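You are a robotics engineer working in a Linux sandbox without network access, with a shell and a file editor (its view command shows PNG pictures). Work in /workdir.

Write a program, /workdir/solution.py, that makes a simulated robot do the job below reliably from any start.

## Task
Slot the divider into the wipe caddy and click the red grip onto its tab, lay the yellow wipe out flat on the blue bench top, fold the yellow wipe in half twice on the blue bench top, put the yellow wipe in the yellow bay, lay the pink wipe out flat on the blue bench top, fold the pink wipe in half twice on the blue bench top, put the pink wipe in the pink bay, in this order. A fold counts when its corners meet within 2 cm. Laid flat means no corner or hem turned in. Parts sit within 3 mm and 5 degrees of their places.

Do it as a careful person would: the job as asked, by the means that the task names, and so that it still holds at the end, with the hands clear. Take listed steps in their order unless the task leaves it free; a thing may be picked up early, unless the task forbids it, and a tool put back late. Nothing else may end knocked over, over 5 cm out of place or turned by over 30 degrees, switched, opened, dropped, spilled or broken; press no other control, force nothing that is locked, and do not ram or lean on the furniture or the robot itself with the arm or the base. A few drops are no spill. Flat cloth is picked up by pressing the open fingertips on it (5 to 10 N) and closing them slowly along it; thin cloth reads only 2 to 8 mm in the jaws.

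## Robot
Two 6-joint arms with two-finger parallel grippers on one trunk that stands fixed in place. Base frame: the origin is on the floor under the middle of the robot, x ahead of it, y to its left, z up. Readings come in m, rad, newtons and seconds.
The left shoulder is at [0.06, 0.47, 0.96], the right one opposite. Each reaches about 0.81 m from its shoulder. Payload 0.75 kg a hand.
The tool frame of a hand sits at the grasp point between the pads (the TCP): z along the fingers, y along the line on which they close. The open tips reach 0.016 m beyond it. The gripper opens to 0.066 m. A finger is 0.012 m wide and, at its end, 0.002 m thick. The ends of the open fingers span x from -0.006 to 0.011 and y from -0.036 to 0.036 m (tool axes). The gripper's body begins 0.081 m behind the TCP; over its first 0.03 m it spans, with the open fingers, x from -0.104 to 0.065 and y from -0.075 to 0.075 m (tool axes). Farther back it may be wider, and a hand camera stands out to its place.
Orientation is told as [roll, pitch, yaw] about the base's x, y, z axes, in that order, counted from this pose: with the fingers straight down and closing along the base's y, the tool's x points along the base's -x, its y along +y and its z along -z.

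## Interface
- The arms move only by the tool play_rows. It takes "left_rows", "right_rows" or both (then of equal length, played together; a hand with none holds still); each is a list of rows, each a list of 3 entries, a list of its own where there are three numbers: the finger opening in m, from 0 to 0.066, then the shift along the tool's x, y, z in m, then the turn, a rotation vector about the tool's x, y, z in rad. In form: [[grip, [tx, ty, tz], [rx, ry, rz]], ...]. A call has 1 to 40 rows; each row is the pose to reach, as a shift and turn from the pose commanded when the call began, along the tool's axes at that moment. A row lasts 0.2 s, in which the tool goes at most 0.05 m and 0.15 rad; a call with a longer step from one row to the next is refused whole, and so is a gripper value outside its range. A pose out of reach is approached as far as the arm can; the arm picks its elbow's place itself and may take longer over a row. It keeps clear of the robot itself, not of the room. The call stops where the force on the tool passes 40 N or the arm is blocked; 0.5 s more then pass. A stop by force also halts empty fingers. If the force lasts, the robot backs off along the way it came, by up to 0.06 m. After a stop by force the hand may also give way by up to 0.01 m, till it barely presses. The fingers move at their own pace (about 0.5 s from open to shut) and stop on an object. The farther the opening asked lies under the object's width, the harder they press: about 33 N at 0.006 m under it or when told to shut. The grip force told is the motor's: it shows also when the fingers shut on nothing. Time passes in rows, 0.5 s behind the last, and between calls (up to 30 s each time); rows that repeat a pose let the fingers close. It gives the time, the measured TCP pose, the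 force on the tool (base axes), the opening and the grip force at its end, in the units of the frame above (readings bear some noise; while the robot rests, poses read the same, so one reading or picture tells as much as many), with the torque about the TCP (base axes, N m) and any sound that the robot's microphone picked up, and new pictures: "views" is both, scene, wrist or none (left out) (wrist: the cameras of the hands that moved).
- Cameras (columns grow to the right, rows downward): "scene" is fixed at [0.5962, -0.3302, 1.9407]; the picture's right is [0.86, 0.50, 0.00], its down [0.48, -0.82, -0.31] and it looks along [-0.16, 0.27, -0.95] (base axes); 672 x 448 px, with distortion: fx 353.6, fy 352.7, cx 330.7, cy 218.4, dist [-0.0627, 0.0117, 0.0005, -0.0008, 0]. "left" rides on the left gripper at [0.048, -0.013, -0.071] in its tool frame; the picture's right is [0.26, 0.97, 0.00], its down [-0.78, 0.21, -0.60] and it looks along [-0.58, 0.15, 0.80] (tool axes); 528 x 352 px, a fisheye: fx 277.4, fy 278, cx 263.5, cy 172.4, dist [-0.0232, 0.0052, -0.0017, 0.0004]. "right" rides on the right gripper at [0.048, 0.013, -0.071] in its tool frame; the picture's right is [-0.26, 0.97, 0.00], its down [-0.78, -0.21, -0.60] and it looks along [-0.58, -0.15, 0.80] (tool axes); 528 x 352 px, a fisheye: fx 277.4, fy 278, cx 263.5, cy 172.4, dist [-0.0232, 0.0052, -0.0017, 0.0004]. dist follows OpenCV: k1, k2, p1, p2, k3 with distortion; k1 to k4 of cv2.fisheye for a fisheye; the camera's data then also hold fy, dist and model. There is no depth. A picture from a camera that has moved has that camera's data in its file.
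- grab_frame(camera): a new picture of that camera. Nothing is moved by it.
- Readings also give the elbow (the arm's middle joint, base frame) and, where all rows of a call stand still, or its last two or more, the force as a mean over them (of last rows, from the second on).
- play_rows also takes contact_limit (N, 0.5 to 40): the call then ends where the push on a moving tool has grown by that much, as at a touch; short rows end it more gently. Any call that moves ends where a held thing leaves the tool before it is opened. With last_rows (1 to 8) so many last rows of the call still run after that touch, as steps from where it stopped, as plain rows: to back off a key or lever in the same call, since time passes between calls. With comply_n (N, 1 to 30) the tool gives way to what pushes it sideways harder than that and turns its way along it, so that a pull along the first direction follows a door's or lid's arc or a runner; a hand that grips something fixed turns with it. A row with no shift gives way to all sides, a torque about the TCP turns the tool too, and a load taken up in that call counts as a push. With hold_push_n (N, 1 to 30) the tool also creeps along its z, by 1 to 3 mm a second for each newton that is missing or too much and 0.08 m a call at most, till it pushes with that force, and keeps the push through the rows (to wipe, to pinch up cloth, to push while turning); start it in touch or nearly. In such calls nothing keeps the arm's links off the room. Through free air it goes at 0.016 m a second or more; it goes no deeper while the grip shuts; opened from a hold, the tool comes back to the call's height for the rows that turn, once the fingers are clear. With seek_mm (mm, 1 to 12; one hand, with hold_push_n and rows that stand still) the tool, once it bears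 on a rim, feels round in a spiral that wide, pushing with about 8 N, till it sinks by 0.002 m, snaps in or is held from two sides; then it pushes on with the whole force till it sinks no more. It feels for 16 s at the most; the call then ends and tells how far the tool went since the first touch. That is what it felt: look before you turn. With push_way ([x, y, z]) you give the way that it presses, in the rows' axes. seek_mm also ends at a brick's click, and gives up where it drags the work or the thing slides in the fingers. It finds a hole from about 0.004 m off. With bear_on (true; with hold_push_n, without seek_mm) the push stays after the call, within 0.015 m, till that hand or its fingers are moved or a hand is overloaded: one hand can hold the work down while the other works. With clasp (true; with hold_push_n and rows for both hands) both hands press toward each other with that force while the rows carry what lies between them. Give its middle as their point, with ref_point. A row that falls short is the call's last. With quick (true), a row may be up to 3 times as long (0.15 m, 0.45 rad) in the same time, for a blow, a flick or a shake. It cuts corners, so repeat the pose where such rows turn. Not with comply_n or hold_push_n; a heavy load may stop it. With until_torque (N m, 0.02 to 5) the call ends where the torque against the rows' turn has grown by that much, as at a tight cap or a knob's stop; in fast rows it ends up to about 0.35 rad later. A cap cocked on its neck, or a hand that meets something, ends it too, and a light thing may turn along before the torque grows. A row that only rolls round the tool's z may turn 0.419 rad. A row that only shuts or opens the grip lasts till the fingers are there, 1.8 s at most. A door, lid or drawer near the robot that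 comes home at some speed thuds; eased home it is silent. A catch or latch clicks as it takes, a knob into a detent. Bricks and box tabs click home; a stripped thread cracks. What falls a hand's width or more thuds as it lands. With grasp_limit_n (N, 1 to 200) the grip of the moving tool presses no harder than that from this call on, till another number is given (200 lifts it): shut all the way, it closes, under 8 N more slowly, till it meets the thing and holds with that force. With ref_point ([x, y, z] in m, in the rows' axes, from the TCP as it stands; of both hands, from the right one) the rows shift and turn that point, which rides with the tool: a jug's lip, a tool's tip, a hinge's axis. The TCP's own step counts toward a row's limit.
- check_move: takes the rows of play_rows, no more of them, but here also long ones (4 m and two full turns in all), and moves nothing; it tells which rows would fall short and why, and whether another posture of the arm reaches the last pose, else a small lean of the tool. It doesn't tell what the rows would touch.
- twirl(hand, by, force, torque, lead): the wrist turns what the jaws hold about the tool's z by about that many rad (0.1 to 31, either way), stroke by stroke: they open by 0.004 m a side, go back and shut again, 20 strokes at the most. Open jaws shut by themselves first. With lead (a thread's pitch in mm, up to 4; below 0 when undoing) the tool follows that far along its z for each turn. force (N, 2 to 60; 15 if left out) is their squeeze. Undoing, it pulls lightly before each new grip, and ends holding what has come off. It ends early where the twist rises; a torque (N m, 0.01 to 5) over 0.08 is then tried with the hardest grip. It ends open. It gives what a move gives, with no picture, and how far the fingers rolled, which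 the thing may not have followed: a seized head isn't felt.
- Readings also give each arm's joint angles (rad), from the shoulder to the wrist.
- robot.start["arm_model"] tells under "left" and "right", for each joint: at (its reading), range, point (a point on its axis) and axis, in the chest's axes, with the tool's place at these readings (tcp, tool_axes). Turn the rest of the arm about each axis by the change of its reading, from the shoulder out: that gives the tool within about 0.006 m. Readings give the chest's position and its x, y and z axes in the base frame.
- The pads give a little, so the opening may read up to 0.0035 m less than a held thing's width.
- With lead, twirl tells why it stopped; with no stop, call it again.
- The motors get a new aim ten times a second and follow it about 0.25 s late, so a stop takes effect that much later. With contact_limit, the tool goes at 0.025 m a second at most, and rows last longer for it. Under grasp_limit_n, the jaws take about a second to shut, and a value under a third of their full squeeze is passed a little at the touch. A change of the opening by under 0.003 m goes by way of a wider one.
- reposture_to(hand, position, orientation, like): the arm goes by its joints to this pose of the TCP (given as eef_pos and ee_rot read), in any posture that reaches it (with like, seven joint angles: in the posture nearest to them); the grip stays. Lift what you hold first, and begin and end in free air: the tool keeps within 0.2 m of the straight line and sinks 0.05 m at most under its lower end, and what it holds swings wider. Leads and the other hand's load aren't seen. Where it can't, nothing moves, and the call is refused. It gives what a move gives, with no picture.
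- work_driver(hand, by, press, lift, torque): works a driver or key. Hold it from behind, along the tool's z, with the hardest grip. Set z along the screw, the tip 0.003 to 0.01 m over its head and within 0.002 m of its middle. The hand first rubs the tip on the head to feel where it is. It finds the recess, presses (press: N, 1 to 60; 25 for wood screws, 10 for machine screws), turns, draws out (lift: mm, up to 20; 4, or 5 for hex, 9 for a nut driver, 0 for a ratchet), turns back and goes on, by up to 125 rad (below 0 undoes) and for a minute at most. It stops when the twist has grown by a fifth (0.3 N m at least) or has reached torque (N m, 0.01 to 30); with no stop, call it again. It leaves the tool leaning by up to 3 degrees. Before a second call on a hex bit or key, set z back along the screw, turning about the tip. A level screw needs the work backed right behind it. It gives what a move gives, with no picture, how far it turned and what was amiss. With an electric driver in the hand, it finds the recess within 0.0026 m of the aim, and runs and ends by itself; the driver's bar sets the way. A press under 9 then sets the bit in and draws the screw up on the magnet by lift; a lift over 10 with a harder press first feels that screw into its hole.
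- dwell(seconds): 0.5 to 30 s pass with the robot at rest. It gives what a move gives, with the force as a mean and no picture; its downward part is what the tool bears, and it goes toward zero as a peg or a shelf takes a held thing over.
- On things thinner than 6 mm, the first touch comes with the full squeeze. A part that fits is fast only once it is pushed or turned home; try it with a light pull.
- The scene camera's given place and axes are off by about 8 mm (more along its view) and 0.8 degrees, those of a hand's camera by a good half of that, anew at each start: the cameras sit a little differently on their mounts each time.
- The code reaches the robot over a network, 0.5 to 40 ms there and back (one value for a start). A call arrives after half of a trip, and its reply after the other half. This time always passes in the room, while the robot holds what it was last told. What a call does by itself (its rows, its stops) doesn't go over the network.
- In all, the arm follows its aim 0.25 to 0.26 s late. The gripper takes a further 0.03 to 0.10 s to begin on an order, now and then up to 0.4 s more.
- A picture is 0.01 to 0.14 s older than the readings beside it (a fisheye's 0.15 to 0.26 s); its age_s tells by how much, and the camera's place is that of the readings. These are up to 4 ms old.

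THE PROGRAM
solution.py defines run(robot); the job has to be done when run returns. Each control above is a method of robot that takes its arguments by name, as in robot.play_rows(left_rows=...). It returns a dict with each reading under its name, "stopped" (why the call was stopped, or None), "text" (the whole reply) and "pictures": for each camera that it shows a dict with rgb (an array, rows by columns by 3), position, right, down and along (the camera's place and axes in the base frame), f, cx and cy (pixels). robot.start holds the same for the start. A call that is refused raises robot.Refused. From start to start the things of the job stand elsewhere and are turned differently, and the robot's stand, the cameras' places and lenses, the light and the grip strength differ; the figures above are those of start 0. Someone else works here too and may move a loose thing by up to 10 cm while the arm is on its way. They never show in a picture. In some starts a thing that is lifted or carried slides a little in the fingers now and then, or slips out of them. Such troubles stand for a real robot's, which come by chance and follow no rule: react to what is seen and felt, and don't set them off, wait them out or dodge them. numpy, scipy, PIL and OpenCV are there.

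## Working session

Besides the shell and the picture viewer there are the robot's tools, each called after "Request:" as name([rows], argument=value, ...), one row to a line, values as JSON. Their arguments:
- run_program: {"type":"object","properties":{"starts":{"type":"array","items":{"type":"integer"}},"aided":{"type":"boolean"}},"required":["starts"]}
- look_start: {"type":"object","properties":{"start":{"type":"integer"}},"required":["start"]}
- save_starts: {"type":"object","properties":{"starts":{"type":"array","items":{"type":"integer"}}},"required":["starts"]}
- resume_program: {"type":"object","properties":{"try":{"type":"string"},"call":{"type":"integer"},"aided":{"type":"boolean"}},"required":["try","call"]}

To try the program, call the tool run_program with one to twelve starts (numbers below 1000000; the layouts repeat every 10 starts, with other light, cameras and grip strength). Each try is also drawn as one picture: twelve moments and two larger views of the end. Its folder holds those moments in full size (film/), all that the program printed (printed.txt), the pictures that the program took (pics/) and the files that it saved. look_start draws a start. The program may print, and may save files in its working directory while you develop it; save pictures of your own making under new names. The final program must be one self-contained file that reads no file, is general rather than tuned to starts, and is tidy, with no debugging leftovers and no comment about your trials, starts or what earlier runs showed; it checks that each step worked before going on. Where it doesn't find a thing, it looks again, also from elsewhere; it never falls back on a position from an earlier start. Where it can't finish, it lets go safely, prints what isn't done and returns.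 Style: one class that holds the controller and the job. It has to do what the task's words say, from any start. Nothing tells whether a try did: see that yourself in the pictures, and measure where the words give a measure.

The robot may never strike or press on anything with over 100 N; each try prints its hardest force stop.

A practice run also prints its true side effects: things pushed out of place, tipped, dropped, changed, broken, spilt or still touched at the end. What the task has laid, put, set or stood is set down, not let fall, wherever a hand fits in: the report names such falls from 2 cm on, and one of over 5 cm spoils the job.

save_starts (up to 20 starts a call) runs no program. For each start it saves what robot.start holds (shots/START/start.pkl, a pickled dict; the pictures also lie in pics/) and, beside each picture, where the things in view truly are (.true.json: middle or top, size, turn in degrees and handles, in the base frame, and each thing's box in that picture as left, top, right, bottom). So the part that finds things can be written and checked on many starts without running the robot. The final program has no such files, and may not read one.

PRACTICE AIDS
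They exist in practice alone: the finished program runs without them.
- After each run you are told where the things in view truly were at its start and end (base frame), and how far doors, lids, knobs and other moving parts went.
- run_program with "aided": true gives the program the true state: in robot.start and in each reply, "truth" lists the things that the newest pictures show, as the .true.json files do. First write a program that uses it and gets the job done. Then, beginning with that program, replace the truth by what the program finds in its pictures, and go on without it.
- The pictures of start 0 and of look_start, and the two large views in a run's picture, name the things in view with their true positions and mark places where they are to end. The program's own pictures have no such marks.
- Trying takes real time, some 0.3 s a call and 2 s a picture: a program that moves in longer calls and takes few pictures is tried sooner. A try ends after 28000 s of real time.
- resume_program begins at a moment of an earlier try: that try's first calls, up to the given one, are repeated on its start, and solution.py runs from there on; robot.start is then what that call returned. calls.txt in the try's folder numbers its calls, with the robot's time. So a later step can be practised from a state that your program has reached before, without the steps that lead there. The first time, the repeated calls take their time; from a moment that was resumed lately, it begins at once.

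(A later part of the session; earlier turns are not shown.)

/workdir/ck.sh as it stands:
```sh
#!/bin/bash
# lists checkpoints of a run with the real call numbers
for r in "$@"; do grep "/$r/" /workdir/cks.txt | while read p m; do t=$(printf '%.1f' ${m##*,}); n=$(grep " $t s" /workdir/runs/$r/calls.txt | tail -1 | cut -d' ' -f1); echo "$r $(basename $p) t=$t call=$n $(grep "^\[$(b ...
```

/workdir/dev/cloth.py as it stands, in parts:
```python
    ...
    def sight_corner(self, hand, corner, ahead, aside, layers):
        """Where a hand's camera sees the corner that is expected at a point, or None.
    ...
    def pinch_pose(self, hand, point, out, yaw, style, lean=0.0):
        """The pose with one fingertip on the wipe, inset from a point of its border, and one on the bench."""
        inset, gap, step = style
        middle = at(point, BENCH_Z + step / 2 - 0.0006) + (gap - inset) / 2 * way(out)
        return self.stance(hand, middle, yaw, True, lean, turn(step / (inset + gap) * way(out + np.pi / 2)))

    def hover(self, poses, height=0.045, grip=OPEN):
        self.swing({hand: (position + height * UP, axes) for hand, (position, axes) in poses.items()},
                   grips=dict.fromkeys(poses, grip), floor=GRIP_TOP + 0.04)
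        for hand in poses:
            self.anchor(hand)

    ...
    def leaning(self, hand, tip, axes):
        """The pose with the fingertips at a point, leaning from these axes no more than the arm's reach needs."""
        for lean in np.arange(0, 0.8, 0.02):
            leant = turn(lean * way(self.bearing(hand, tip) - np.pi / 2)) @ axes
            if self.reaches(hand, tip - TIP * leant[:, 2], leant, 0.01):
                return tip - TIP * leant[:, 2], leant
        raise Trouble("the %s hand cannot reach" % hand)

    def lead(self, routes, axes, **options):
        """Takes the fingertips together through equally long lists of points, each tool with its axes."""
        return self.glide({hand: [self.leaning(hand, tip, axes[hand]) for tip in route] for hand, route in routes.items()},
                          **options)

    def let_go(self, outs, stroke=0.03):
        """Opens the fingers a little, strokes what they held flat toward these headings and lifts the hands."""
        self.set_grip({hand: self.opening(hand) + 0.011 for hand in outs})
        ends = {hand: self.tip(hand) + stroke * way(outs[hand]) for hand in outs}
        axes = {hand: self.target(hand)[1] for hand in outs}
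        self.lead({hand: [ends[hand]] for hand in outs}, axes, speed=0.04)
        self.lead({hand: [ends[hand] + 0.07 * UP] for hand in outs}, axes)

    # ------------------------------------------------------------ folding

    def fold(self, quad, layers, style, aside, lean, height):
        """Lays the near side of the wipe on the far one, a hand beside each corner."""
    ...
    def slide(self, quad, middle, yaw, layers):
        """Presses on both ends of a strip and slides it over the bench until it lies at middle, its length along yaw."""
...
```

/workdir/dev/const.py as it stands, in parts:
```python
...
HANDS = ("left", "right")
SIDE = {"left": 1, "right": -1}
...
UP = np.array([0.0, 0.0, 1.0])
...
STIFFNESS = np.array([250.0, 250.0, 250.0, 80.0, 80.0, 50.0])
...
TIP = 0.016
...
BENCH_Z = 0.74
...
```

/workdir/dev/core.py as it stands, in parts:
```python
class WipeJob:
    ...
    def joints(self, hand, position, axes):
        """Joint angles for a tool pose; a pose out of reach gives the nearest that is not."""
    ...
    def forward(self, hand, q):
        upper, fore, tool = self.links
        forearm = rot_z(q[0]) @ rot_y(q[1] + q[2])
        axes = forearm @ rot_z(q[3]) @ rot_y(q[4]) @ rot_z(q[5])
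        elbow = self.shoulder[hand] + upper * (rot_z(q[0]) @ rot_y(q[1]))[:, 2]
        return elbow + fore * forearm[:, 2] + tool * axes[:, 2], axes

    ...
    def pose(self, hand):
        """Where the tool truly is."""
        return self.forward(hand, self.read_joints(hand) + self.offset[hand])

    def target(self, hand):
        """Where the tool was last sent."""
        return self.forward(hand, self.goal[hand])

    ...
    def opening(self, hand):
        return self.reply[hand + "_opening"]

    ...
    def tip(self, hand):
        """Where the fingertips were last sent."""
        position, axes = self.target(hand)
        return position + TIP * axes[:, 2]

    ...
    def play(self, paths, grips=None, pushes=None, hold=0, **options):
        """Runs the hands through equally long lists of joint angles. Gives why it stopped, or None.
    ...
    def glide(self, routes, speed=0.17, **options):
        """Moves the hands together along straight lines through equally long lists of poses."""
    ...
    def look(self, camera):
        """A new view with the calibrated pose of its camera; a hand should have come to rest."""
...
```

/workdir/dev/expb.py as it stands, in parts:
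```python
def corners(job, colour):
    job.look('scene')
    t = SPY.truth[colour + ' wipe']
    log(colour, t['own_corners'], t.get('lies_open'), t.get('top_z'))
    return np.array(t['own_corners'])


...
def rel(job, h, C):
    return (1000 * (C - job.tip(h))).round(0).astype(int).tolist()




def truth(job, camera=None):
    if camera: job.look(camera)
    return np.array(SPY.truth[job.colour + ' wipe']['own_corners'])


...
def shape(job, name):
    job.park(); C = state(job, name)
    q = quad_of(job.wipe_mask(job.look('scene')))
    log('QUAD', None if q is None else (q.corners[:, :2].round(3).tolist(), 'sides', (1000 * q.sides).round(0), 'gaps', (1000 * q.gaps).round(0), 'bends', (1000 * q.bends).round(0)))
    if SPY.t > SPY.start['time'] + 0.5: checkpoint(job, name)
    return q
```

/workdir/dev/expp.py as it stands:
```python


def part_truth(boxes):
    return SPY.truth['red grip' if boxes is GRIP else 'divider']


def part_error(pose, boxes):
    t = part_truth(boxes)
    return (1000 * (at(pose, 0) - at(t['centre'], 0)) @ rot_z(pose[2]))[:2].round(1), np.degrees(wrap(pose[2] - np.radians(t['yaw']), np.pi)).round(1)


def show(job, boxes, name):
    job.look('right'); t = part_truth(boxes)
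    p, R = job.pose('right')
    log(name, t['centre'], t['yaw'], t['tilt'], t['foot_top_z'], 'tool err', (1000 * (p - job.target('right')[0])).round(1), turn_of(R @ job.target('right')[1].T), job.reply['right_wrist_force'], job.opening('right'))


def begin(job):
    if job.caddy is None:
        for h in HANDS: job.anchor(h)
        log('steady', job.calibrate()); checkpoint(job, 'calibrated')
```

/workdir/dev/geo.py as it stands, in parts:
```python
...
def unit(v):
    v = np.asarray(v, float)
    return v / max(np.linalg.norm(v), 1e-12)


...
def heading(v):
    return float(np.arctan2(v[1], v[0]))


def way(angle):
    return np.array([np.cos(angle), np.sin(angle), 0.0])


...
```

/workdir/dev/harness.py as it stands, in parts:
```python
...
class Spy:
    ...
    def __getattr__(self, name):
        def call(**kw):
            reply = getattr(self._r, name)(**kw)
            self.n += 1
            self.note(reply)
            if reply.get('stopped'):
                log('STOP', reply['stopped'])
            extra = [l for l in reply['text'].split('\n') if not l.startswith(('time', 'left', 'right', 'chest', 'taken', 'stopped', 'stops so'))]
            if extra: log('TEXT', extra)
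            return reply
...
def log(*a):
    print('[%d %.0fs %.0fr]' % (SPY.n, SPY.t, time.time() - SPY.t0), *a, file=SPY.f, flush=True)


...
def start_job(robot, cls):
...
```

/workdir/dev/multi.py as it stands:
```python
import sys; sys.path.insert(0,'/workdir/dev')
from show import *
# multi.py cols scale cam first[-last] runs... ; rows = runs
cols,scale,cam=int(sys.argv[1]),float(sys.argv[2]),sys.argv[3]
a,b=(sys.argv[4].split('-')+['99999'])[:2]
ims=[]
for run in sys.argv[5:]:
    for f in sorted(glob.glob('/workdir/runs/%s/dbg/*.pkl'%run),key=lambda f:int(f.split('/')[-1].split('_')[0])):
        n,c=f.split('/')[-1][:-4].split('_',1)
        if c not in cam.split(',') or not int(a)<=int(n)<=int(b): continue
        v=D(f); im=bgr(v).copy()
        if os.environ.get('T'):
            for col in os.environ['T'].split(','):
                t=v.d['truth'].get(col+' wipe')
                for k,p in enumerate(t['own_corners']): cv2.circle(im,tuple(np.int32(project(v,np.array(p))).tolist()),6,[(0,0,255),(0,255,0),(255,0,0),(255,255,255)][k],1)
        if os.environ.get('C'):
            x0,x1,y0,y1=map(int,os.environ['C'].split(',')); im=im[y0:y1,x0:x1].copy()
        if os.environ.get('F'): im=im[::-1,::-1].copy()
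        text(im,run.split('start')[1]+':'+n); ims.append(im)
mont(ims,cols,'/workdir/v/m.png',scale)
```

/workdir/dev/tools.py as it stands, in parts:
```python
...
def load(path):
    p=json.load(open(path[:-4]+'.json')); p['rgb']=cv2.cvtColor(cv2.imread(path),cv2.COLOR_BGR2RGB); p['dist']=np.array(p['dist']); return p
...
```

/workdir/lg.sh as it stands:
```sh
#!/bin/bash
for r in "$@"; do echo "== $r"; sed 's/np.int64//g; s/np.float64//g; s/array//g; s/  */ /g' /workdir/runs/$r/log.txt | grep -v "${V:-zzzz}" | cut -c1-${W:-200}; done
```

Request:
resume_program(try="036_start7", call=228, aided=true)

```text
start 7: the program ran to its end; ended at 361 s after 20 calls; force stops 0; side effects: wp yellow is still touched; picture: runs/037_start7/film.png
truly, at the start (base frame, m): divider middle [0.628, -0.429, 0.779], turned 9.0 degrees; red grip middle [0.444, -0.522, 0.751], turned 74.0 degrees; yellow wipe middle [0.341, 0.409, 0.764], its own corners [[0.316, 0.518, 0.745], [0.33, 0.421, 0.745], [0.439, 0.32, 0.774], [0.283, 0.446, 0.745]], 21% lying open; blue bench top top [0.51, 0.05, 0.74], turned -90.0 degrees; yellow bay top [0.355, -0.25, 0.744], turned -90.0 degrees; pink wipe middle [0.558, 0.413, 0.764], its own corners [[0.588, 0.489, 0.741], [0.534, 0.406, 0.741], [0.537, 0.286, 0.741], [0.667, 0.435, 0.759]], 24% lying open; pink bay top [0.555, -0.25, 0.744], turned -90.0 degrees; white wash tray middle [0.35, 0.426, 0.752], turned -85.0 degrees; black wash tray middle [0.67, 0.303, 0.752], turned -83.0 degrees
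truly, at the end (base frame, m): divider middle [0.628, -0.429, 0.779], turned 9.0 degrees; red grip middle [0.444, -0.522, 0.751], turned 74.0 degrees; yellow wipe middle [0.411, 0.02, 0.745], its own corners [[0.296, -0.051, 0.787], [0.277, -0.05, 0.741], [0.553, -0.032, 0.741], [0.551, -0.055, 0.741]], 51% lying open; blue bench top top [0.51, 0.05, 0.74], turned -90.0 degrees; yellow bay top [0.357, -0.252, 0.744], turned -91.0 degrees; pink wipe middle [0.558, 0.413, 0.764], its own corners [[0.588, 0.489, 0.741], [0.534, 0.406, 0.741], [0.537, 0.286, 0.741], [0.667, 0.435, 0.759]], 24% lying open; pink bay top [0.557, -0.255, 0.744], turned -91.0 degrees; wipe caddy middle [0.457, -0.254, 0.76], turned -91.0 degrees; white wash tray middle [0.35, 0.426, 0.752], turned -85.0 degrees
```

```bash
cd /workdir && R=$(ls runs | tail -1); V='STATE\|QUAD' ./lg.sh $R; C=130,400,60,260 F=1 T=yellow python3 dev/multi.py 4 1.2 left,right 238 $R
```

```text
== 037_start7
[0 346s 0r] resumed ['/workdir/runs/036_start7/ck_230.pkl'] ((0.00030000000000002247), '/workdir/runs/036_start7/ck_230.pkl')
[236 354s 8r] corner left 0 -2 truth ((1), ([ 19., -133., 1.]))
[237 354s 9r] corner right 2 5 truth ((0), ([ 5., 2., 11.]))
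[240 356s 12r] down left (0.028, 0.009, 0.0045) [ 2.1 -1.2 12.7]
[241 356s 13r] down right (0.028, 0.009, 0.006) [0.6 0.8 3.3]
[243 358s 17r] left 0.015 [11. -1.1 12.3]
[244 358s 18r] right 0.0173 [-6. 1.4 1.6]
[246 359s 23r] left 0.0 [18.5 -0.6 13.1]
[247 359s 24r] right 0.0019 [14.6 6.9 3.3]
[249 361s 28r] pinched left 0.0 [[13, -114, 15], [-6, -113, -31], [270, -95, -31], [268, -118, -31]]
[250 361s 29r] pinched right 0.0019 [[6, -14, 15], [-13, -13, -31], [263, 5, -31], [261, -18, -31]]
```

View /workdir/v/m.png

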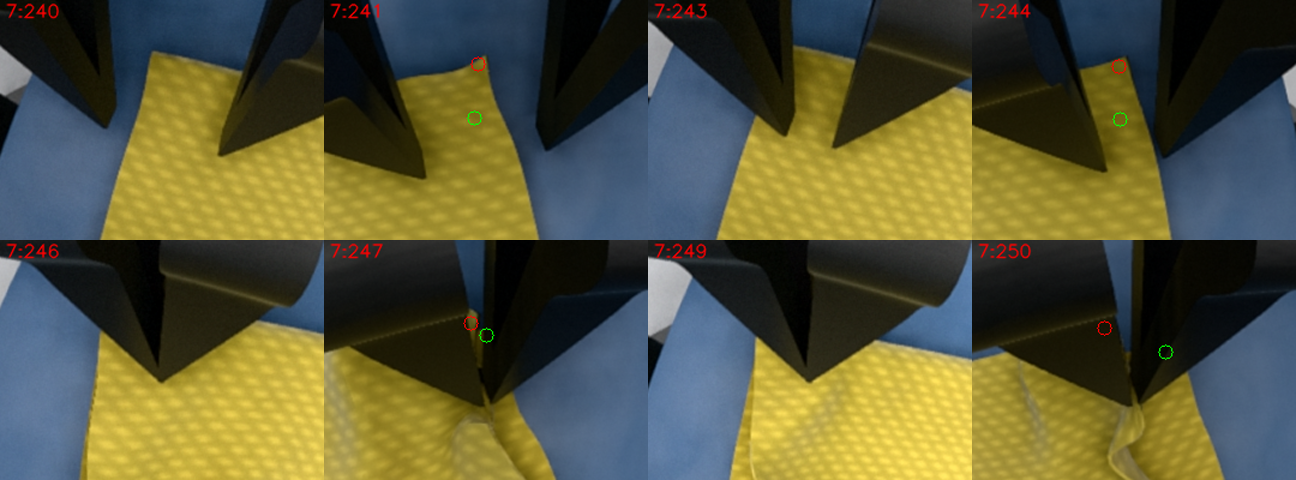

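```bash
cd /workdir && cat > dev/pl.py <<'EOF'
import sys,pickle,numpy as np
np.set_printoptions(precision=3,suppress=True,linewidth=200)
f=open('/workdir/runs/%s/plays.pkl'%sys.argv[1],'rb'); a,b=int(sys.argv[2]),int(sys.argv[3])
while True:
    try: n,h,q,cmd,goal,F,M,hold,r=pickle.load(f)
    except EOFError: break
    if a<=n<=b: print(n,h,'q-goal',(1000*(q-goal)).round(0),'F',F,'M',M,r or '')
EOF
python3 dev/pl.py 037_start7 238 248; ls runs/037_start7/film; python3 - <<'EOF'
import cv2
im=cv2.imread('/workdir/runs/037_start7/film.png')
cv2.imwrite('/workdir/v/m.png',cv2.resize(im[650:900,130:450],None,fx=3,fy=3,interpolation=cv2.INTER_CUBIC))
EOF
```

```text
238 left q-goal [  2. -32.  -1.  28.  26. -31.] F [-3.5, 4.7, 4.7] M [0.14, 0.1, 0.04] 
238 right q-goal [ -0.  -7.  -5. -13.  15.  10.] F [-8.6, -14.0, 12.7] M [-0.02, 0.15, 0.04] 
239 left q-goal [  2. -32.  -2.  28.  26. -32.] F [-2.8, 5.3, 4.5] M [0.15, 0.08, 0.03] 
239 right q-goal [-1. -6. -5. -6. 14.  3.] F [-6.0, -11.4, 16.1] M [-0.02, 0.29, 0.19] 
242 left q-goal [ -1. -31.  -3.  17.  30. -17.] F [-4.6, 7.1, 3.8] M [-0.12, -0.01, 0.17] 
242 right q-goal [ 28. -14.  13.   6.  27.   0.] F [-17.6, -22.5, 24.0] M [-0.01, 0.25, -0.07] 
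245 left q-goal [ -1. -32.  -2.  16.  30. -14.] F [-5.2, 5.8, 4.4] M [-0.04, -0.06, 0.06] 
245 right q-goal [12. -3. -7.  3.  4.  4.] F [-6.7, -5.5, 10.1] M [0.09, -0.11, -0.08] 
248 left q-goal [  0. -35.  -6.   9.  25.  -5.] F [2.2, -4.1, -6.1] M [-0.1, -0.09, -0.04] 
248 right q-goal [-1. -1. -4. -6. -3.  7.] F [6.5, 9.0, -6.9] M [0.12, -0.1, 0.02] 
00_289s.png
01_289s.png
02_305s.png
03_305s.png
04_329s.png
05_329s.png
06_346s.png
07_346s.png
08_346s.png
09_346s.png
10_361s.png
11_361s.png
```

View /workdir/v/m.png

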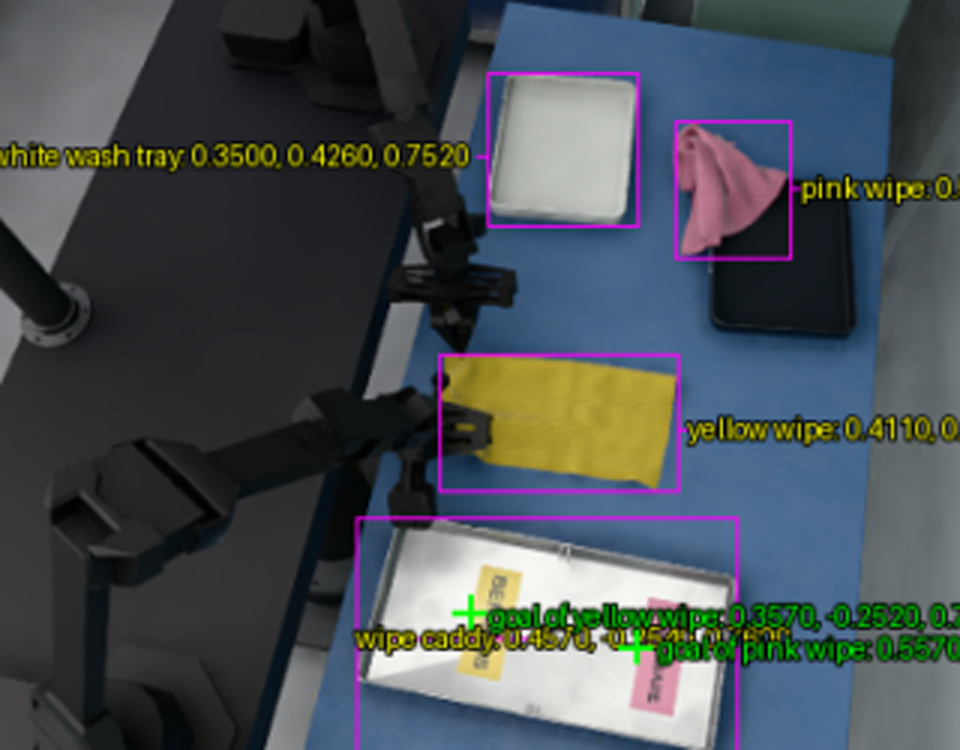

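```bash
cd /workdir && tail -22 runs/037_start7/calls.txt | cut -c1-330; python3 dev/pl.py 037_start7 0 237
```

```text
227 339.5 s play_rows
228 345.7 s play_rows
229 345.8 s grab_frame
230 345.8 s grab_frame
231 352.5 s play_rows
232 353.3 s reposture_to
233 354.0 s reposture_to
234 354.0 s grab_frame
235 354.1 s grab_frame
236 355.7 s play_rows
237 356.4 s play_rows
238 356.5 s grab_frame
239 356.5 s grab_frame
240 357.9 s play_rows
241 357.9 s grab_frame
242 358.0 s grab_frame
243 359.1 s play_rows
244 359.2 s grab_frame
245 359.2 s grab_frame
246 360.6 s play_rows
247 360.6 s grab_frame
248 360.7 s grab_frame
233 left q-goal [ 0. -4.  2.  3. -0. -7.] F [1.2, -1.0, 4.0] M [0.04, 0.06, -0.11] 
233 right q-goal [ 1. -3.  3.  9. -0. -1.] F [1.7, 1.9, 3.5] M [-0.04, 0.06, 0.04] 
```

```bash
cd /workdir && python3 - <<'EOF'
s=open('dev/harness.py').read()
s=s.replace("            if reply.get('stopped'):\n","            open('texts.txt', 'a').write('## %d %s\\n%s\\n' % (self.n, name, reply['text']))\n            if reply.get('stopped'):\n")
s=s.replace("            reply = getattr(self._r, name)(**kw)\n","            try:\n                reply = getattr(self._r, name)(**kw)\n            except self.Refused as e:\n                log('REFUSED', name, e); raise\n")
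open('dev/harness.py','w').write(s)
EOF
./build.sh core.py cloth.py parts.py harness.py expb.py expp.py exp10.py
```

```text
(no output)
```

Request:
resume_program(try="036_start7", call=228, aided=true)

```text
start 7: the program ran to its end; ended at 361 s after 20 calls; force stops 0; side effects: wp yellow is still touched; picture: runs/038_start7/film.png
truly, at the start (base frame, m): divider middle [0.628, -0.429, 0.779], turned 9.0 degrees; red grip middle [0.444, -0.522, 0.751], turned 74.0 degrees; yellow wipe middle [0.341, 0.409, 0.764], its own corners [[0.316, 0.518, 0.745], [0.33, 0.421, 0.745], [0.439, 0.32, 0.774], [0.283, 0.446, 0.745]], 21% lying open; blue bench top top [0.51, 0.05, 0.74], turned -90.0 degrees; yellow bay top [0.355, -0.25, 0.744], turned -90.0 degrees; pink wipe middle [0.558, 0.413, 0.764], its own corners [[0.588, 0.489, 0.741], [0.534, 0.406, 0.741], [0.537, 0.286, 0.741], [0.667, 0.435, 0.759]], 24% lying open; pink bay top [0.555, -0.25, 0.744], turned -90.0 degrees; white wash tray middle [0.35, 0.426, 0.752], turned -85.0 degrees; black wash tray middle [0.67, 0.303, 0.752], turned -83.0 degrees
truly, at the end (base frame, m): divider middle [0.628, -0.429, 0.779], turned 9.0 degrees; red grip middle [0.444, -0.522, 0.751], turned 74.0 degrees; yellow wipe middle [0.41, 0.022, 0.744], its own corners [[0.301, -0.059, 0.772], [0.275, -0.045, 0.741], [0.552, -0.032, 0.741], [0.551, -0.055, 0.741]], 51% lying open; blue bench top top [0.51, 0.05, 0.74], turned -90.0 degrees; yellow bay top [0.357, -0.252, 0.744], turned -91.0 degrees; pink wipe middle [0.558, 0.413, 0.764], its own corners [[0.588, 0.489, 0.741], [0.534, 0.406, 0.741], [0.537, 0.286, 0.741], [0.667, 0.435, 0.759]], 24% lying open; pink bay top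 [0.557, -0.255, 0.744], turned -91.0 degrees; wipe caddy middle [0.457, -0.254, 0.76], turned -91.0 degrees; white wash tray middle [0.35, 0.426, 0.752], turned -85.0 degrees
```

```bash
cd /workdir && R=$(ls runs | tail -1); V='STATE\|QUAD' ./lg.sh $R; sed -n '/## 233/,/## 239/p' runs/$R/texts.txt | grep -v 'chest\|elbow\|moment\|grip_f\|opening' | cut -c1-250
```

```text
== 038_start7
[0 346s 0r] resumed ['/workdir/runs/036_start7/ck_230.pkl'] ((0.00030000000000002247), '/workdir/runs/036_start7/ck_230.pkl')
[236 354s 7r] corner left 0 -2 truth ((1), ([ 19., -133., 1.]))
[237 354s 8r] corner right 2 5 truth ((0), ([ 6., 2., 11.]))
[240 356s 10r] down left (0.028, 0.009, 0.0045) [ 1.6 -1.7 12.8]
[241 356s 11r] down right (0.028, 0.009, 0.006) [1.6 0.5 3.2]
[243 358s 14r] left 0.015 [10.7 -0.3 12.6]
[244 358s 15r] right 0.0165 [-4.7 1.3 1.5]
[246 359s 18r] left 0.0 [18.2 -0.2 12. ]
[247 359s 19r] right 0.0031 [16.7 8.1 4.4]
[249 361s 22r] pinched left 0.0 [[18, -122, 0], [-8, -108, -31], [269, -95, -31], [268, -118, -31]]
[250 361s 22r] pinched right 0.0019 [[12, -22, 0], [-14, -8, -31], [263, 5, -31], [262, -18, -31]]
## 233 play_rows
time: 352.6
left_eef_pos: [0.2609, 0.0624, 0.8043]
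left_ee_rot: [-0.176, 0.389, 1.523]
left_wrist_force: [1.0, -1.2, 4.3]
left_joint angles: [1.098, 0.41, 0.0, 2.011, 0.117, 0.298, 2.55]
right_eef_pos: [0.2747, -0.0399, 0.8047]
right_ee_rot: [0.164, 0.398, -1.456]
right_wrist_force: [0.8, 3.0, 4.4]
right_joint angles: [1.072, 0.469, 0.0, 1.895, 0.246, 0.367, 2.347]
left joints allow a turn about the tool's z of: [5.585, -0.524]
right joints allow a turn about the tool's z of: [0.698, -5.411]
## 234 reposture_to
time: 353.4
left_eef_pos: [0.2616, 0.0632, 0.8039]
left_ee_rot: [-0.18, 0.386, 1.52]
left_wrist_force: [1.0, 0.2, 3.7]
left_joint angles: [1.098, 0.41, 0.0, 2.012, 0.106, 0.297, 2.557]
right_eef_pos: [0.2748, -0.0402, 0.8037]
right_ee_rot: [0.164, 0.398, -1.458]
right_wrist_force: [0.1, 2.3, 4.1]
right_joint angles: [1.072, 0.473, 0.0, 1.895, 0.248, 0.363, 2.347]
## 235 reposture_to
time: 354.1
left_eef_pos: [0.2615, 0.0633, 0.8038]
left_ee_rot: [-0.18, 0.386, 1.52]
left_wrist_force: [1.0, 0.9, 4.0]
left_joint angles: [1.098, 0.41, 0.0, 2.012, 0.106, 0.297, 2.557]
right_eef_pos: [0.2744, -0.0405, 0.8024]
right_ee_rot: [0.162, 0.394, -1.457]
right_wrist_force: [-1.1, -2.5, 3.0]
right_joint angles: [1.072, 0.475, 0.0, 1.895, 0.248, 0.363, 2.347]
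## 236 grab_frame
taken
## 237 grab_frame
taken
## 238 play_rows
time: 355.8
left_eef_pos: [0.2632, 0.0584, 0.7716]
left_ee_rot: [-0.182, 0.391, 1.517]
left_wrist_force: [-3.3, 5.7, 4.6]
left_joint angles: [1.098, 0.504, 0.0, 1.998, 0.159, 0.213, 2.501]
left hand out of reach, approached as far as the arm can: row 5 (row 5: the arm would meet the robot's body; short by 0.011 m and 0.0 rad)
right_eef_pos: [0.2772, -0.046, 0.7619]
right_ee_rot: [0.168, 0.387, -1.449]
right_wrist_force: [-5.7, -12.8, 18.0]
right_joint angles: [1.063, 0.569, 0.0, 1.909, 0.335, 0.264, 2.238]
left joints allow a turn about the tool's z of: [0.0, 0.0]
right joints allow a turn about the tool's z of: [0.698, -4.363]
## 239 play_rows
```

```bash
cd /workdir && python3 - <<'EOF'
s=open('dev/harness.py').read()
s=s.replace("if not l.startswith(('time', 'left', 'right', 'chest', 'taken', 'stopped', 'stops so'))]","if not l.startswith(('time', 'left_', 'right_', 'left joints', 'right joints', 'chest', 'taken', 'stopped', 'stops so'))]")
open('dev/harness.py','w').write(s)
s=open('dev/cloth.py').read()
a=s.index("    def let_go("); b=s.index("    # ------------------------------------------------------------ folding")
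s=s[:a]+'''    def let_go(self, outs, width=0.04):
        """Opens the fingers away from what they hold and lifts them so that it tips over toward these headings."""
        tips, axes = {hand: self.tip(hand) for hand in outs}, {hand: self.target(hand)[1] for hand in outs}
        steps = np.linspace(0, 1, 4)[1:]
        self.play({hand: [self.joints(hand, *self.leaning(hand, tips[hand] + t * width / 2 * way(outs[hand]), axes[hand])) for t in steps]
                   for hand in outs}, grips=dict.fromkeys(outs, 0.003 + width * steps), hold=1)
        for h in outs: self.look(h); log('opened', rel(self, h, truth(self)))
        self.lead({hand: [tips[hand] + (width / 2 + ahead) * way(outs[hand]) + up * UP for ahead, up in ((0.004, 0.008), (0.024, 0.012), (0.024, 0.07))]
                   for hand in outs}, axes, speed=0.06)

'''+s[b:]
open('dev/cloth.py','w').write(s)
EOF
cat > dev/exp6.py <<'EOF'


def run(robot):
    job = start_job(robot, WipeJob)
    q = shape(job, 'flat')
    if not job.fold(q, 1, (0.025, 0.008, 0.002), 0.035, 0.1, 0.12): return
    q = shape(job, 'strip')
    job.slide(q, [0.43, 0.02], 0.0, 2)
    q = shape(job, 'turned')
EOF
./build.sh core.py cloth.py parts.py harness.py expb.py expp.py exp6.py
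```

```text
(no output)
```

Request:
resume_program(try="025_start7", call=186, aided=true)

```text
start 7: the program ran to its end; ended at 347 s after 44 calls; force stops 0; side effects: none; picture: runs/039_start7/film.png
truly, at the start (base frame, m): divider middle [0.628, -0.429, 0.779], turned 9.0 degrees; red grip middle [0.444, -0.522, 0.751], turned 74.0 degrees; yellow wipe middle [0.341, 0.409, 0.764], its own corners [[0.316, 0.518, 0.745], [0.33, 0.421, 0.745], [0.439, 0.32, 0.774], [0.283, 0.446, 0.745]], 21% lying open; blue bench top top [0.51, 0.05, 0.74], turned -90.0 degrees; yellow bay top [0.355, -0.25, 0.744], turned -90.0 degrees; pink wipe middle [0.558, 0.413, 0.764], its own corners [[0.588, 0.489, 0.741], [0.534, 0.406, 0.741], [0.537, 0.286, 0.741], [0.667, 0.435, 0.759]], 24% lying open; pink bay top [0.555, -0.25, 0.744], turned -90.0 degrees; white wash tray middle [0.35, 0.426, 0.752], turned -85.0 degrees; black wash tray middle [0.67, 0.303, 0.752], turned -83.0 degrees
truly, at the end (base frame, m): divider middle [0.628, -0.429, 0.779], turned 9.0 degrees; red grip middle [0.444, -0.522, 0.751], turned 74.0 degrees; yellow wipe middle [0.439, 0.021, 0.743], its own corners [[0.302, -0.045, 0.756], [0.304, -0.055, 0.741], [0.582, -0.047, 0.741], [0.582, -0.041, 0.743]], 51% lying open; blue bench top top [0.51, 0.05, 0.74], turned -90.0 degrees; yellow bay top [0.357, -0.252, 0.744], turned -91.0 degrees; pink wipe middle [0.558, 0.413, 0.764], its own corners [[0.588, 0.489, 0.741], [0.534, 0.406, 0.741], [0.537, 0.286, 0.741], [0.667, 0.435, 0.759]], 24% lying open; pink bay top [0.557, -0.255, 0.744], turned -91.0 degrees; white wash tray middle [0.35, 0.426, 0.752], turned -85.0 degrees
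```

```bash
cd /workdir && R=$(ls runs | tail -1); ./lg.sh $R; ./ck.sh $R; C=100,430,40,300 F=1 T=yellow python3 dev/multi.py 6 0.7 left,right 204-220 $R
```

```text
== 039_start7
[0 289s 0r] resumed ['/workdir/runs/025_start7/ck_186.pkl'] ((0.3069999999999999), '/workdir/runs/036_start7/ck_217.pkl')
[187 289s 1r] STATE flat [[0.28, -0.127, 0.741], [0.565, -0.125, 0.741], [0.573, 0.155, 0.746], [0.283, 0.158, 0.755]] open 1.0 top 0.755 sides [0.285 0.285 0.28 0.29 ]
[188 289s 1r] QUAD ([[0.274, -0.132], [0.566, -0.131], [0.564, 0.16], [0.274, 0.16]], 'sides', ([292., 291., 290., 293.]), 'gaps', ([9., 9., 6., 5.]), 'bends', ([3., 2., 2., 2.]))
[188 289s 1r] room 0.031687652757451536 [(0.12), (0.12)]
[192 297s 6r] corner left 1 5 truth ((3), ([ 9., -7., 15.]))
[193 297s 7r] corner right 1 1 truth ((0), ([7., 7., 1.]))
[195 300s 10r] down left [0.2 0.3 0.4] -0.0
[195 300s 10r] down right [0.2 0. 2. ] -0.003
[198 303s 17r] pinched left 0.002 [[-9, -249, 5], [252, -257, -14], [262, 25, -9], [5, 8, 27]]
[199 303s 18r] pinched right 0.0019 [[-8, -20, 5], [253, -28, -14], [263, 254, -9], [6, 237, 27]]
[202 308s 28r] corner left 6 13 truth ((2), ([ 6., -4., 6.]))
[203 308s 29r] corner right 11 -12 truth ((1), ([-3., 10., 1.]))
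[204 311s 34r] room 0.035216702042197484 [(0.12), (0.12)]
[205 311s 35r] laid [[-2, -247, 6], [27, -246, -6], [29, 31, -1], [3, 9, 26]]
[206 311s 36r] laid [[-9, -25, 6], [20, -24, -6], [22, 253, -1], [-4, 231, 26]]
[206 311s 36r] CHECKPOINT laid
[208 312s 40r] opened [[5, -244, 10], [15, -244, -6], [9, 33, -6], [2, 33, -4]]
[209 312s 40r] opened [[-2, -22, 10], [8, -22, -6], [2, 255, -6], [-5, 255, -4]]
[216 321s 48r] STATE strip [[0.503, -0.108, 0.756], [0.513, -0.107, 0.741], [0.507, 0.17, 0.741], [0.5, 0.17, 0.743]] open 0.5 top 0.756 sides [0.278 0.018 0.277 0.007]
[217 321s 49r] QUAD ([[0.366, -0.125], [0.513, -0.114], [0.496, 0.172], [0.353, 0.172]], 'sides', ([147., 287., 143., 297.]), 'gaps', ([6., 9., 6., 5.]), 'bends', ([1., 3., 2., 3.]))
[217 321s 49r] CHECKPOINT strip
[217 321s 49r] room [(0.014), (0.014), (0.017), (0.026), (0.039), (0.05), (0.06), (0.067), (0.061)]
[229 346s 74r] STATE turned [[0.302, -0.045, 0.756], [0.304, -0.055, 0.741], [0.582, -0.047, 0.741], [0.582, -0.041, 0.743]] open 0.51 top 0.756 sides [0.28 0.018 0.278 0.006]
[230 346s 75r] QUAD ([[0.296, -0.062], [0.581, -0.043], [0.58, 0.101], [0.283, 0.087]], 'sides', ([286., 144., 297., 149.]), 'gaps', ([10., 4., 5., 6.]), 'bends', ([3., 1., 2., 1.]))
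[230 346s 75r] CHECKPOINT turned
039_start7 ck_206.pkl t=310.7 call=205  laid
039_start7 ck_217.pkl t=320.7 call=215  strip
039_start7 ck_230.pkl t=346.4 call=228  turned
```

View /workdir/v/m.png

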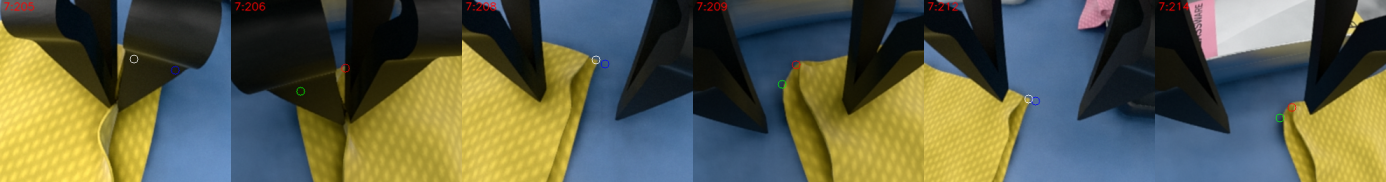

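```bash
cd /workdir && cat > dev/exp10.py <<'EOF'


def stiffness(job, h):
    g = job.goal[h]
    z = np.array([job.forward(h, g + s)[0][2] for s in np.vstack([np.zeros(6), 1e-5 * np.eye(6)])])
    return 1 / np.sum(((z[1:] - z[0]) / 1e-5) ** 2 / STIFFNESS)


def trial(job, q, P, aside=0.025, push=7, pics=True):
    near = {"right": 0, "left": 3}; H = list(P)
    across = unit(q.corners[3] - q.corners[0]); back = heading(across) + np.pi / 2
    pa = lambda h, c: job.pinch_pose(h, c - SIDE[h] * aside * across, back, back - SIDE[h] * np.pi / 2, P[h][:3], P[h][3])
    job.hover({h: pa(h, q.corners[near[h]]) for h in H})
    poses = {h: pa(h, job.sight_corner(h, q.corners[near[h]], way(back), SIDE[h] * across, 2)) for h in H}
    W = {h: P[h][0] + P[h][1] for h in H}
    job.glide({h: [(p + 0.03 * UP, a), (p, a)] for h, (p, a) in poses.items()}, grips=W, speed=0.06, pushes=dict.fromkeys(H, 2.0), hold=1)
    F = {h: push - stiffness(job, h) * (job.pose(h)[0][2] - poses[h][0][2]) for h in H}
    job.play({h: [job.goal[h]] for h in H}, pushes=F, hold=1)
    for h in poses: job.look(h); log('down', h, P[h], (1000 * (job.pose(h)[0] - poses[h][0])).round(1), 'F %.1f' % F[h], job.reply[h + '_wrist_force'])
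    for steps in (np.array([0.15, 0.3, 0.45, 0.6]), np.array([0.75, 0.9, 1.0])):
        job.play({h: [job.joints(h, p - P[h][4] * t * W[h] / 2 * way(back), a) for t in steps] for h, (p, a) in poses.items()},
                 grips={h: W[h] * (1 - steps) for h in H}, pushes=F, hold=1)
        for h in poses: job.look(h); log(h, job.opening(h), (1000 * (job.pose(h)[0] - job.target(h)[0])).round(1), job.reply[h + '_wrist_force'])
    job.glide({h: [(job.target(h)[0] + 0.03 * UP, a)] for h, (p, a) in poses.items()}, speed=0.06, hold=1)
    for h in poses: job.look(h); log('pinched', h, job.opening(h), rel(job, h, truth(job))[:2])


def run(robot):
    job = start_job(robot, WipeJob)
    q = shape(job, 'turned')
    exec(open('/workdir/cmd.txt').read())
EOF
./build.sh core.py cloth.py parts.py harness.py expb.py expp.py exp10.py
echo "trial(job, q, {'left': (0.028, 0.009, 0.0035, 0.38, -1), 'right': (0.028, 0.009, 0.0035, 0.38, -1)})" > cmd.txt
cat > sh.sh <<'EOF'
#!/bin/bash
cd /workdir; R=$(ls runs | tail -1); V="${V:-STATE\|QUAD\|resumed}" ./lg.sh $R
EOF
chmod +x sh.sh
```

```text
(no output)
```

Request:
resume_program(try="039_start7", call=228, aided=true)

```text
start 7: the program ran to its end; ended at 362 s after 20 calls; force stops 0; side effects: wp yellow is still touched; picture: runs/040_start7/film.png
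truly, at the start (base frame, m): divider middle [0.628, -0.429, 0.779], turned 9.0 degrees; red grip middle [0.444, -0.522, 0.751], turned 74.0 degrees; yellow wipe middle [0.341, 0.409, 0.764], its own corners [[0.316, 0.518, 0.745], [0.33, 0.421, 0.745], [0.439, 0.32, 0.774], [0.283, 0.446, 0.745]], 21% lying open; blue bench top top [0.51, 0.05, 0.74], turned -90.0 degrees; yellow bay top [0.355, -0.25, 0.744], turned -90.0 degrees; pink wipe middle [0.558, 0.413, 0.764], its own corners [[0.588, 0.489, 0.741], [0.534, 0.406, 0.741], [0.537, 0.286, 0.741], [0.667, 0.435, 0.759]], 24% lying open; pink bay top [0.555, -0.25, 0.744], turned -90.0 degrees; white wash tray middle [0.35, 0.426, 0.752], turned -85.0 degrees; black wash tray middle [0.67, 0.303, 0.752], turned -83.0 degrees
truly, at the end (base frame, m): divider middle [0.628, -0.429, 0.779], turned 9.0 degrees; red grip middle [0.444, -0.522, 0.751], turned 74.0 degrees; yellow wipe middle [0.416, 0.011, 0.743], its own corners [[0.288, -0.043, 0.767], [0.287, -0.048, 0.755], [0.562, -0.058, 0.741], [0.561, -0.052, 0.743]], 49% lying open; blue bench top top [0.51, 0.05, 0.74], turned -90.0 degrees; yellow bay top [0.357, -0.252, 0.744], turned -91.0 degrees; pink wipe middle [0.558, 0.413, 0.764], its own corners [[0.588, 0.489, 0.741], [0.534, 0.406, 0.741], [0.537, 0.286, 0.741], [0.667, 0.435, 0.759]], 24% lying open; pink bay top [0.557, -0.255, 0.744], turned -91.0 degrees; wipe caddy middle [0.457, -0.254, 0.76], turned -91.0 degrees; white wash tray middle [0.35, 0.426, 0.752], turned -85.0 degrees
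```

```bash
cd /workdir && ./sh.sh; R=$(ls runs | tail -1); C=130,400,60,260 F=1 T=yellow python3 dev/multi.py 4 1.2 left,right 238 $R
```

```text
== 040_start7
[236 354s 7r] corner left 1 -1 truth ((0), ([ 20., -131., 16.]))
[237 354s 8r] corner right 2 1 truth ((1), ([9., 8., 1.]))
[240 357s 12r] down left (0.028, 0.009, 0.0035, 0.38, -1) [0.7 0.8 1.2] F 6.0 [-4.4, 12.1, 13.4]
[241 357s 13r] down right (0.028, 0.009, 0.0035, 0.38, -1) [-0.4 -0.5 2.9] F 4.6 [-8.5, -14.5, 18.2]
[243 360s 19r] left 0.0085 [ 1. -0.6 1.5] [3.0, -0.9, 3.9]
[244 360s 20r] right 0.0145 [5.3 1.3 2.1] [5.9, 6.2, 0.3]
[246 361s 24r] left 0.0005 [4.5 0.2 1.5] [5.8, -5.6, 0.5]
[247 361s 25r] right 0.0029 [5.9 0.6 2.2] [6.5, 6.3, 2.1]
[248 362s 27r] STOP stopped in row 4 (left hand): the held thing left the tool; the commanded pose is now the measured one
[249 362s 28r] pinched left 0.0 [[11, -105, 11], [11, -109, -1]]
[250 362s 29r] pinched right 0.0026 [[3, -5, 11], [2, -9, -1]]
```

View /workdir/v/m.png

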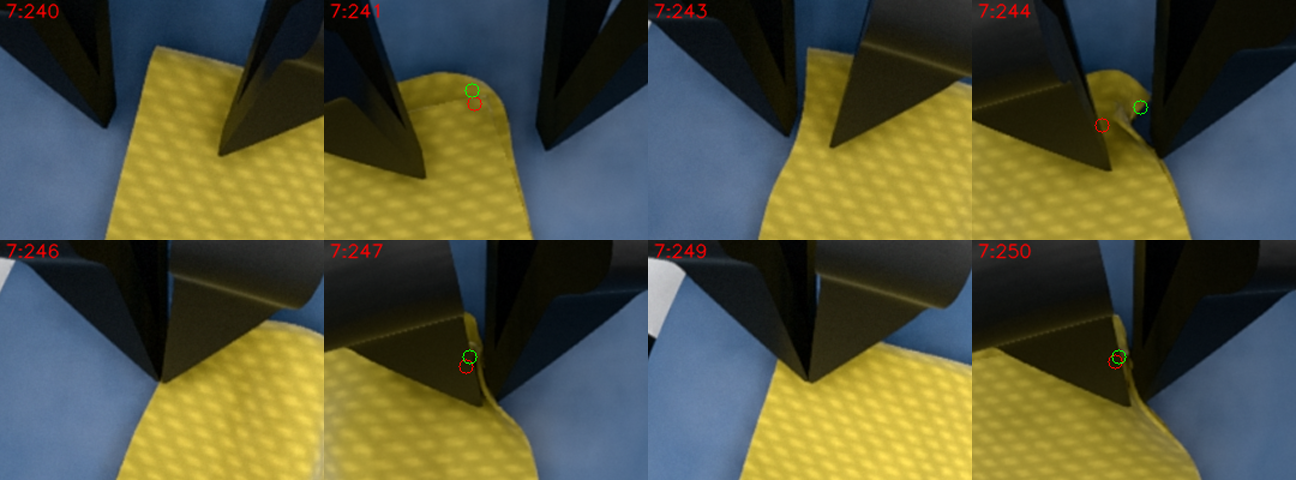

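```bash
cd /workdir && cat >> dev/exp10.py <<'EOF'


def vee(job, q, lean, off=0.0, steps=(-2, 0, 2, 4, 6, 8, 4, 0), push=5.0, aside=0.025):
    near = {"right": 0, "left": 3}; H = HANDS
    across = unit(q.corners[3] - q.corners[0]); back = heading(across) + np.pi / 2
    pa = lambda h, s: job.pinch_pose(h, q.corners[near[h]] - SIDE[h] * aside * across - off * way(back), back, back - SIDE[h] * np.pi / 2, (0.028, 0.009, s), lean)
    job.hover({h: pa(h, 0.0) for h in H}, grip=0.037)
    out = {h: [] for h in H}
    for s in steps:
        poses = {h: pa(h, s / 1000) for h in H}
        job.glide({h: [(p + 0.014 * UP, a), (p + 0.002 * UP, a)] for h, (p, a) in poses.items()}, speed=0.04)
        job.play({h: [job.goal[h]] for h in H}, pushes=dict.fromkeys(H, push), hold=1)
        for h in H:
            p, a = job.pose(h)
            out[h].append((round(float(-37 * a[2, 1] * np.sign(a[:, 1] @ way(back))), 1), round(float(1000 * ((p + TIP * a[:, 2])[2] - BENCH_Z)), 1)))
    for h in H: log(h, 'lean', lean, 'off', off, out[h])
    job.glide({h: [(job.target(h)[0] + 0.03 * UP, job.target(h)[1])] for h in H})
EOF
./build.sh core.py cloth.py parts.py harness.py expb.py expp.py exp10.py
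echo "vee(job, q, 0.38); vee(job, q, 0.38, 0.05, (-4,-2,0,2,4,0)); vee(job, q, 0.38, 0.05, (-4,-2,0,2,4,0), 10.0); vee(job, q, 0.38, 0.05, (-4,-2,0,2,4,0), aside=-0.02)" > cmd.txt
```

```text
(no output)
```

Request:
resume_program(try="039_start7", call=228, aided=true)

```text
start 7: the program ran to its end; ended at 430 s after 70 calls; force stops 0; side effects: none; picture: runs/041_start7/film.png
truly, at the start (base frame, m): divider middle [0.628, -0.429, 0.779], turned 9.0 degrees; red grip middle [0.444, -0.522, 0.751], turned 74.0 degrees; yellow wipe middle [0.341, 0.409, 0.764], its own corners [[0.316, 0.518, 0.745], [0.33, 0.421, 0.745], [0.439, 0.32, 0.774], [0.283, 0.446, 0.745]], 21% lying open; blue bench top top [0.51, 0.05, 0.74], turned -90.0 degrees; yellow bay top [0.355, -0.25, 0.744], turned -90.0 degrees; pink wipe middle [0.558, 0.413, 0.764], its own corners [[0.588, 0.489, 0.741], [0.534, 0.406, 0.741], [0.537, 0.286, 0.741], [0.667, 0.435, 0.759]], 24% lying open; pink bay top [0.555, -0.25, 0.744], turned -90.0 degrees; white wash tray middle [0.35, 0.426, 0.752], turned -85.0 degrees; black wash tray middle [0.67, 0.303, 0.752], turned -83.0 degrees
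truly, at the end (base frame, m): divider middle [0.628, -0.429, 0.779], turned 9.0 degrees; red grip middle [0.444, -0.522, 0.751], turned 74.0 degrees; yellow wipe middle [0.438, 0.022, 0.743], its own corners [[0.299, -0.045, 0.755], [0.301, -0.056, 0.741], [0.582, -0.047, 0.741], [0.582, -0.041, 0.743]], 51% lying open; blue bench top top [0.51, 0.05, 0.74], turned -90.0 degrees; yellow bay top [0.357, -0.252, 0.744], turned -91.0 degrees; pink wipe middle [0.558, 0.413, 0.764], its own corners [[0.588, 0.489, 0.741], [0.534, 0.406, 0.741], [0.537, 0.286, 0.741], [0.667, 0.435, 0.759]], 24% lying open; pink bay top [0.557, -0.255, 0.744], turned -91.0 degrees; wipe caddy middle [0.457, -0.254, 0.76], turned -91.0 degrees; white wash tray middle [0.35, 0.426, 0.752], turned -85.0 degrees; black wash tray middle [0.67, 0.303, 0.752], turned -83.0 degrees; divider rest middle [0.628, -0.429, 0.752], turned 9.0 degrees
```

```bash
cd /workdir && ./sh.sh
```

```text
== 041_start7
[251 373s 49r] left lean 0.38 off 0.0 [(-1.6, 2.7), (0.1, 2.1), (2.0, 1.7), (4.0, 2.6), (6.1, 3.8), (7.8, 5.3), (4.1, 2.6), (0.1, 1.9)]
[251 373s 49r] right lean 0.38 off 0.0 [(-1.7, 5.0), (0.4, 4.1), (2.1, 3.4), (3.9, 4.4), (6.2, 5.5), (7.9, 6.8), (3.9, 4.5), (0.3, 4.0)]
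[267 392s 98r] left lean 0.38 off 0.05 [(-3.6, 3.6), (-1.7, 2.5), (0.2, 2.0), (2.2, 3.0), (4.0, 4.1), (0.1, 2.2)]
[267 392s 98r] right lean 0.38 off 0.05 [(-3.6, 5.6), (-1.5, 4.7), (0.4, 4.4), (2.2, 5.1), (4.1, 6.3), (0.2, 4.3)]
[283 410s 145r] left lean 0.38 off 0.05 [(-3.7, 3.4), (-1.8, 2.4), (0.2, 2.0), (2.1, 3.0), (4.0, 3.8), (0.1, 1.9)]
[283 410s 145r] right lean 0.38 off 0.05 [(-3.6, 5.5), (-1.5, 4.4), (0.3, 3.9), (2.2, 4.8), (4.1, 5.9), (0.1, 4.1)]
[299 429s 162r] left lean 0.38 off 0.05 [(-4.0, 2.0), (-1.9, 1.5), (0.1, 0.2), (2.1, 1.4), (4.0, 2.6), (0.2, 0.3)]
[299 429s 162r] right lean 0.38 off 0.05 [(-4.0, 3.7), (-1.9, 3.0), (0.1, 2.0), (1.9, 3.1), (3.9, 4.2), (0.0, 1.9)]
```

```bash
cd /workdir && echo "trial(job, q, {'left': (0.028, 0.009, 0.0024, 0.38, -1), 'right': (0.028, 0.009, 0.0024, 0.38, -1)})" > cmd.txt
```

```text
(no output)
```

Request:
resume_program(try="039_start7", call=228, aided=true)

```text
start 7: the program ran to its end; ended at 362 s after 20 calls; force stops 0; side effects: wp yellow is still touched; picture: runs/042_start7/film.png
truly, at the start (base frame, m): divider middle [0.628, -0.429, 0.779], turned 9.0 degrees; red grip middle [0.444, -0.522, 0.751], turned 74.0 degrees; yellow wipe middle [0.341, 0.409, 0.764], its own corners [[0.316, 0.518, 0.745], [0.33, 0.421, 0.745], [0.439, 0.32, 0.774], [0.283, 0.446, 0.745]], 21% lying open; blue bench top top [0.51, 0.05, 0.74], turned -90.0 degrees; yellow bay top [0.355, -0.25, 0.744], turned -90.0 degrees; pink wipe middle [0.558, 0.413, 0.764], its own corners [[0.588, 0.489, 0.741], [0.534, 0.406, 0.741], [0.537, 0.286, 0.741], [0.667, 0.435, 0.759]], 24% lying open; pink bay top [0.555, -0.25, 0.744], turned -90.0 degrees; white wash tray middle [0.35, 0.426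, 0.752], turned -85.0 degrees; black wash tray middle [0.67, 0.303, 0.752], turned -83.0 degrees
truly, at the end (base frame, m): divider middle [0.628, -0.429, 0.779], turned 9.0 degrees; red grip middle [0.444, -0.522, 0.751], turned 74.0 degrees; yellow wipe middle [0.41, 0.023, 0.746], its own corners [[0.287, -0.048, 0.778], [0.286, -0.044, 0.765], [0.559, -0.039, 0.741], [0.558, -0.033, 0.743]], 50% lying open; blue bench top top [0.51, 0.05, 0.74], turned -90.0 degrees; yellow bay top [0.357, -0.252, 0.744], turned -91.0 degrees; pink wipe middle [0.558, 0.413, 0.764], its own corners [[0.588, 0.489, 0.741], [0.534, 0.406, 0.741], [0.537, 0.286, 0.741], [0.667, 0.435, 0.759]], 24% lying open; pink bay top [0.557, -0.255, 0.744], turned -91.0 degrees; wipe caddy middle [0.457, -0.254, 0.76], turned -91.0 degrees; white wash tray middle [0.35, 0.426, 0.752], turned -85.0 degrees
```

```bash
cd /workdir && ./sh.sh; echo "trial(job, q, {'left': (0.028, 0.009, 0.0024, 0.38, 1), 'right': (0.028, 0.009, 0.0024, 0.38, 1)})" > cmd.txt
```

```text
== 042_start7
[236 354s 9r] corner left 1 -1 truth ((0), ([ 20., -131., 16.]))
[237 354s 9r] corner right 2 1 truth ((1), ([9., 8., 1.]))
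[240 357s 15r] down left (0.028, 0.009, 0.0024, 0.38, -1) [-0.2 -0.2 1. ] F 6.1 [-3.2, 9.0, 13.5]
[241 357s 16r] down right (0.028, 0.009, 0.0024, 0.38, -1) [-1.5 -1.5 2.9] F 4.6 [-9.5, -17.2, 21.1]
[243 360s 23r] left 0.0139 [ 2.5 -0.4 1.1] [4.4, -5.7, 2.8]
[244 360s 24r] right 0.0139 [4.7 1.7 3.4] [4.4, 4.7, 1.0]
[246 361s 30r] left 0.002 [ 4.7 -0.3 2. ] [7.4, -5.5, 0.7]
[247 361s 31r] right 0.0031 [3.7 2.4 3.6] [5.8, 5.2, 1.7]
[249 362s 36r] pinched left 0.0019 [[11, -108, 7], [10, -104, -6]]
[250 362s 37r] pinched right 0.0027 [[4, -10, 7], [3, -6, -6]]
```

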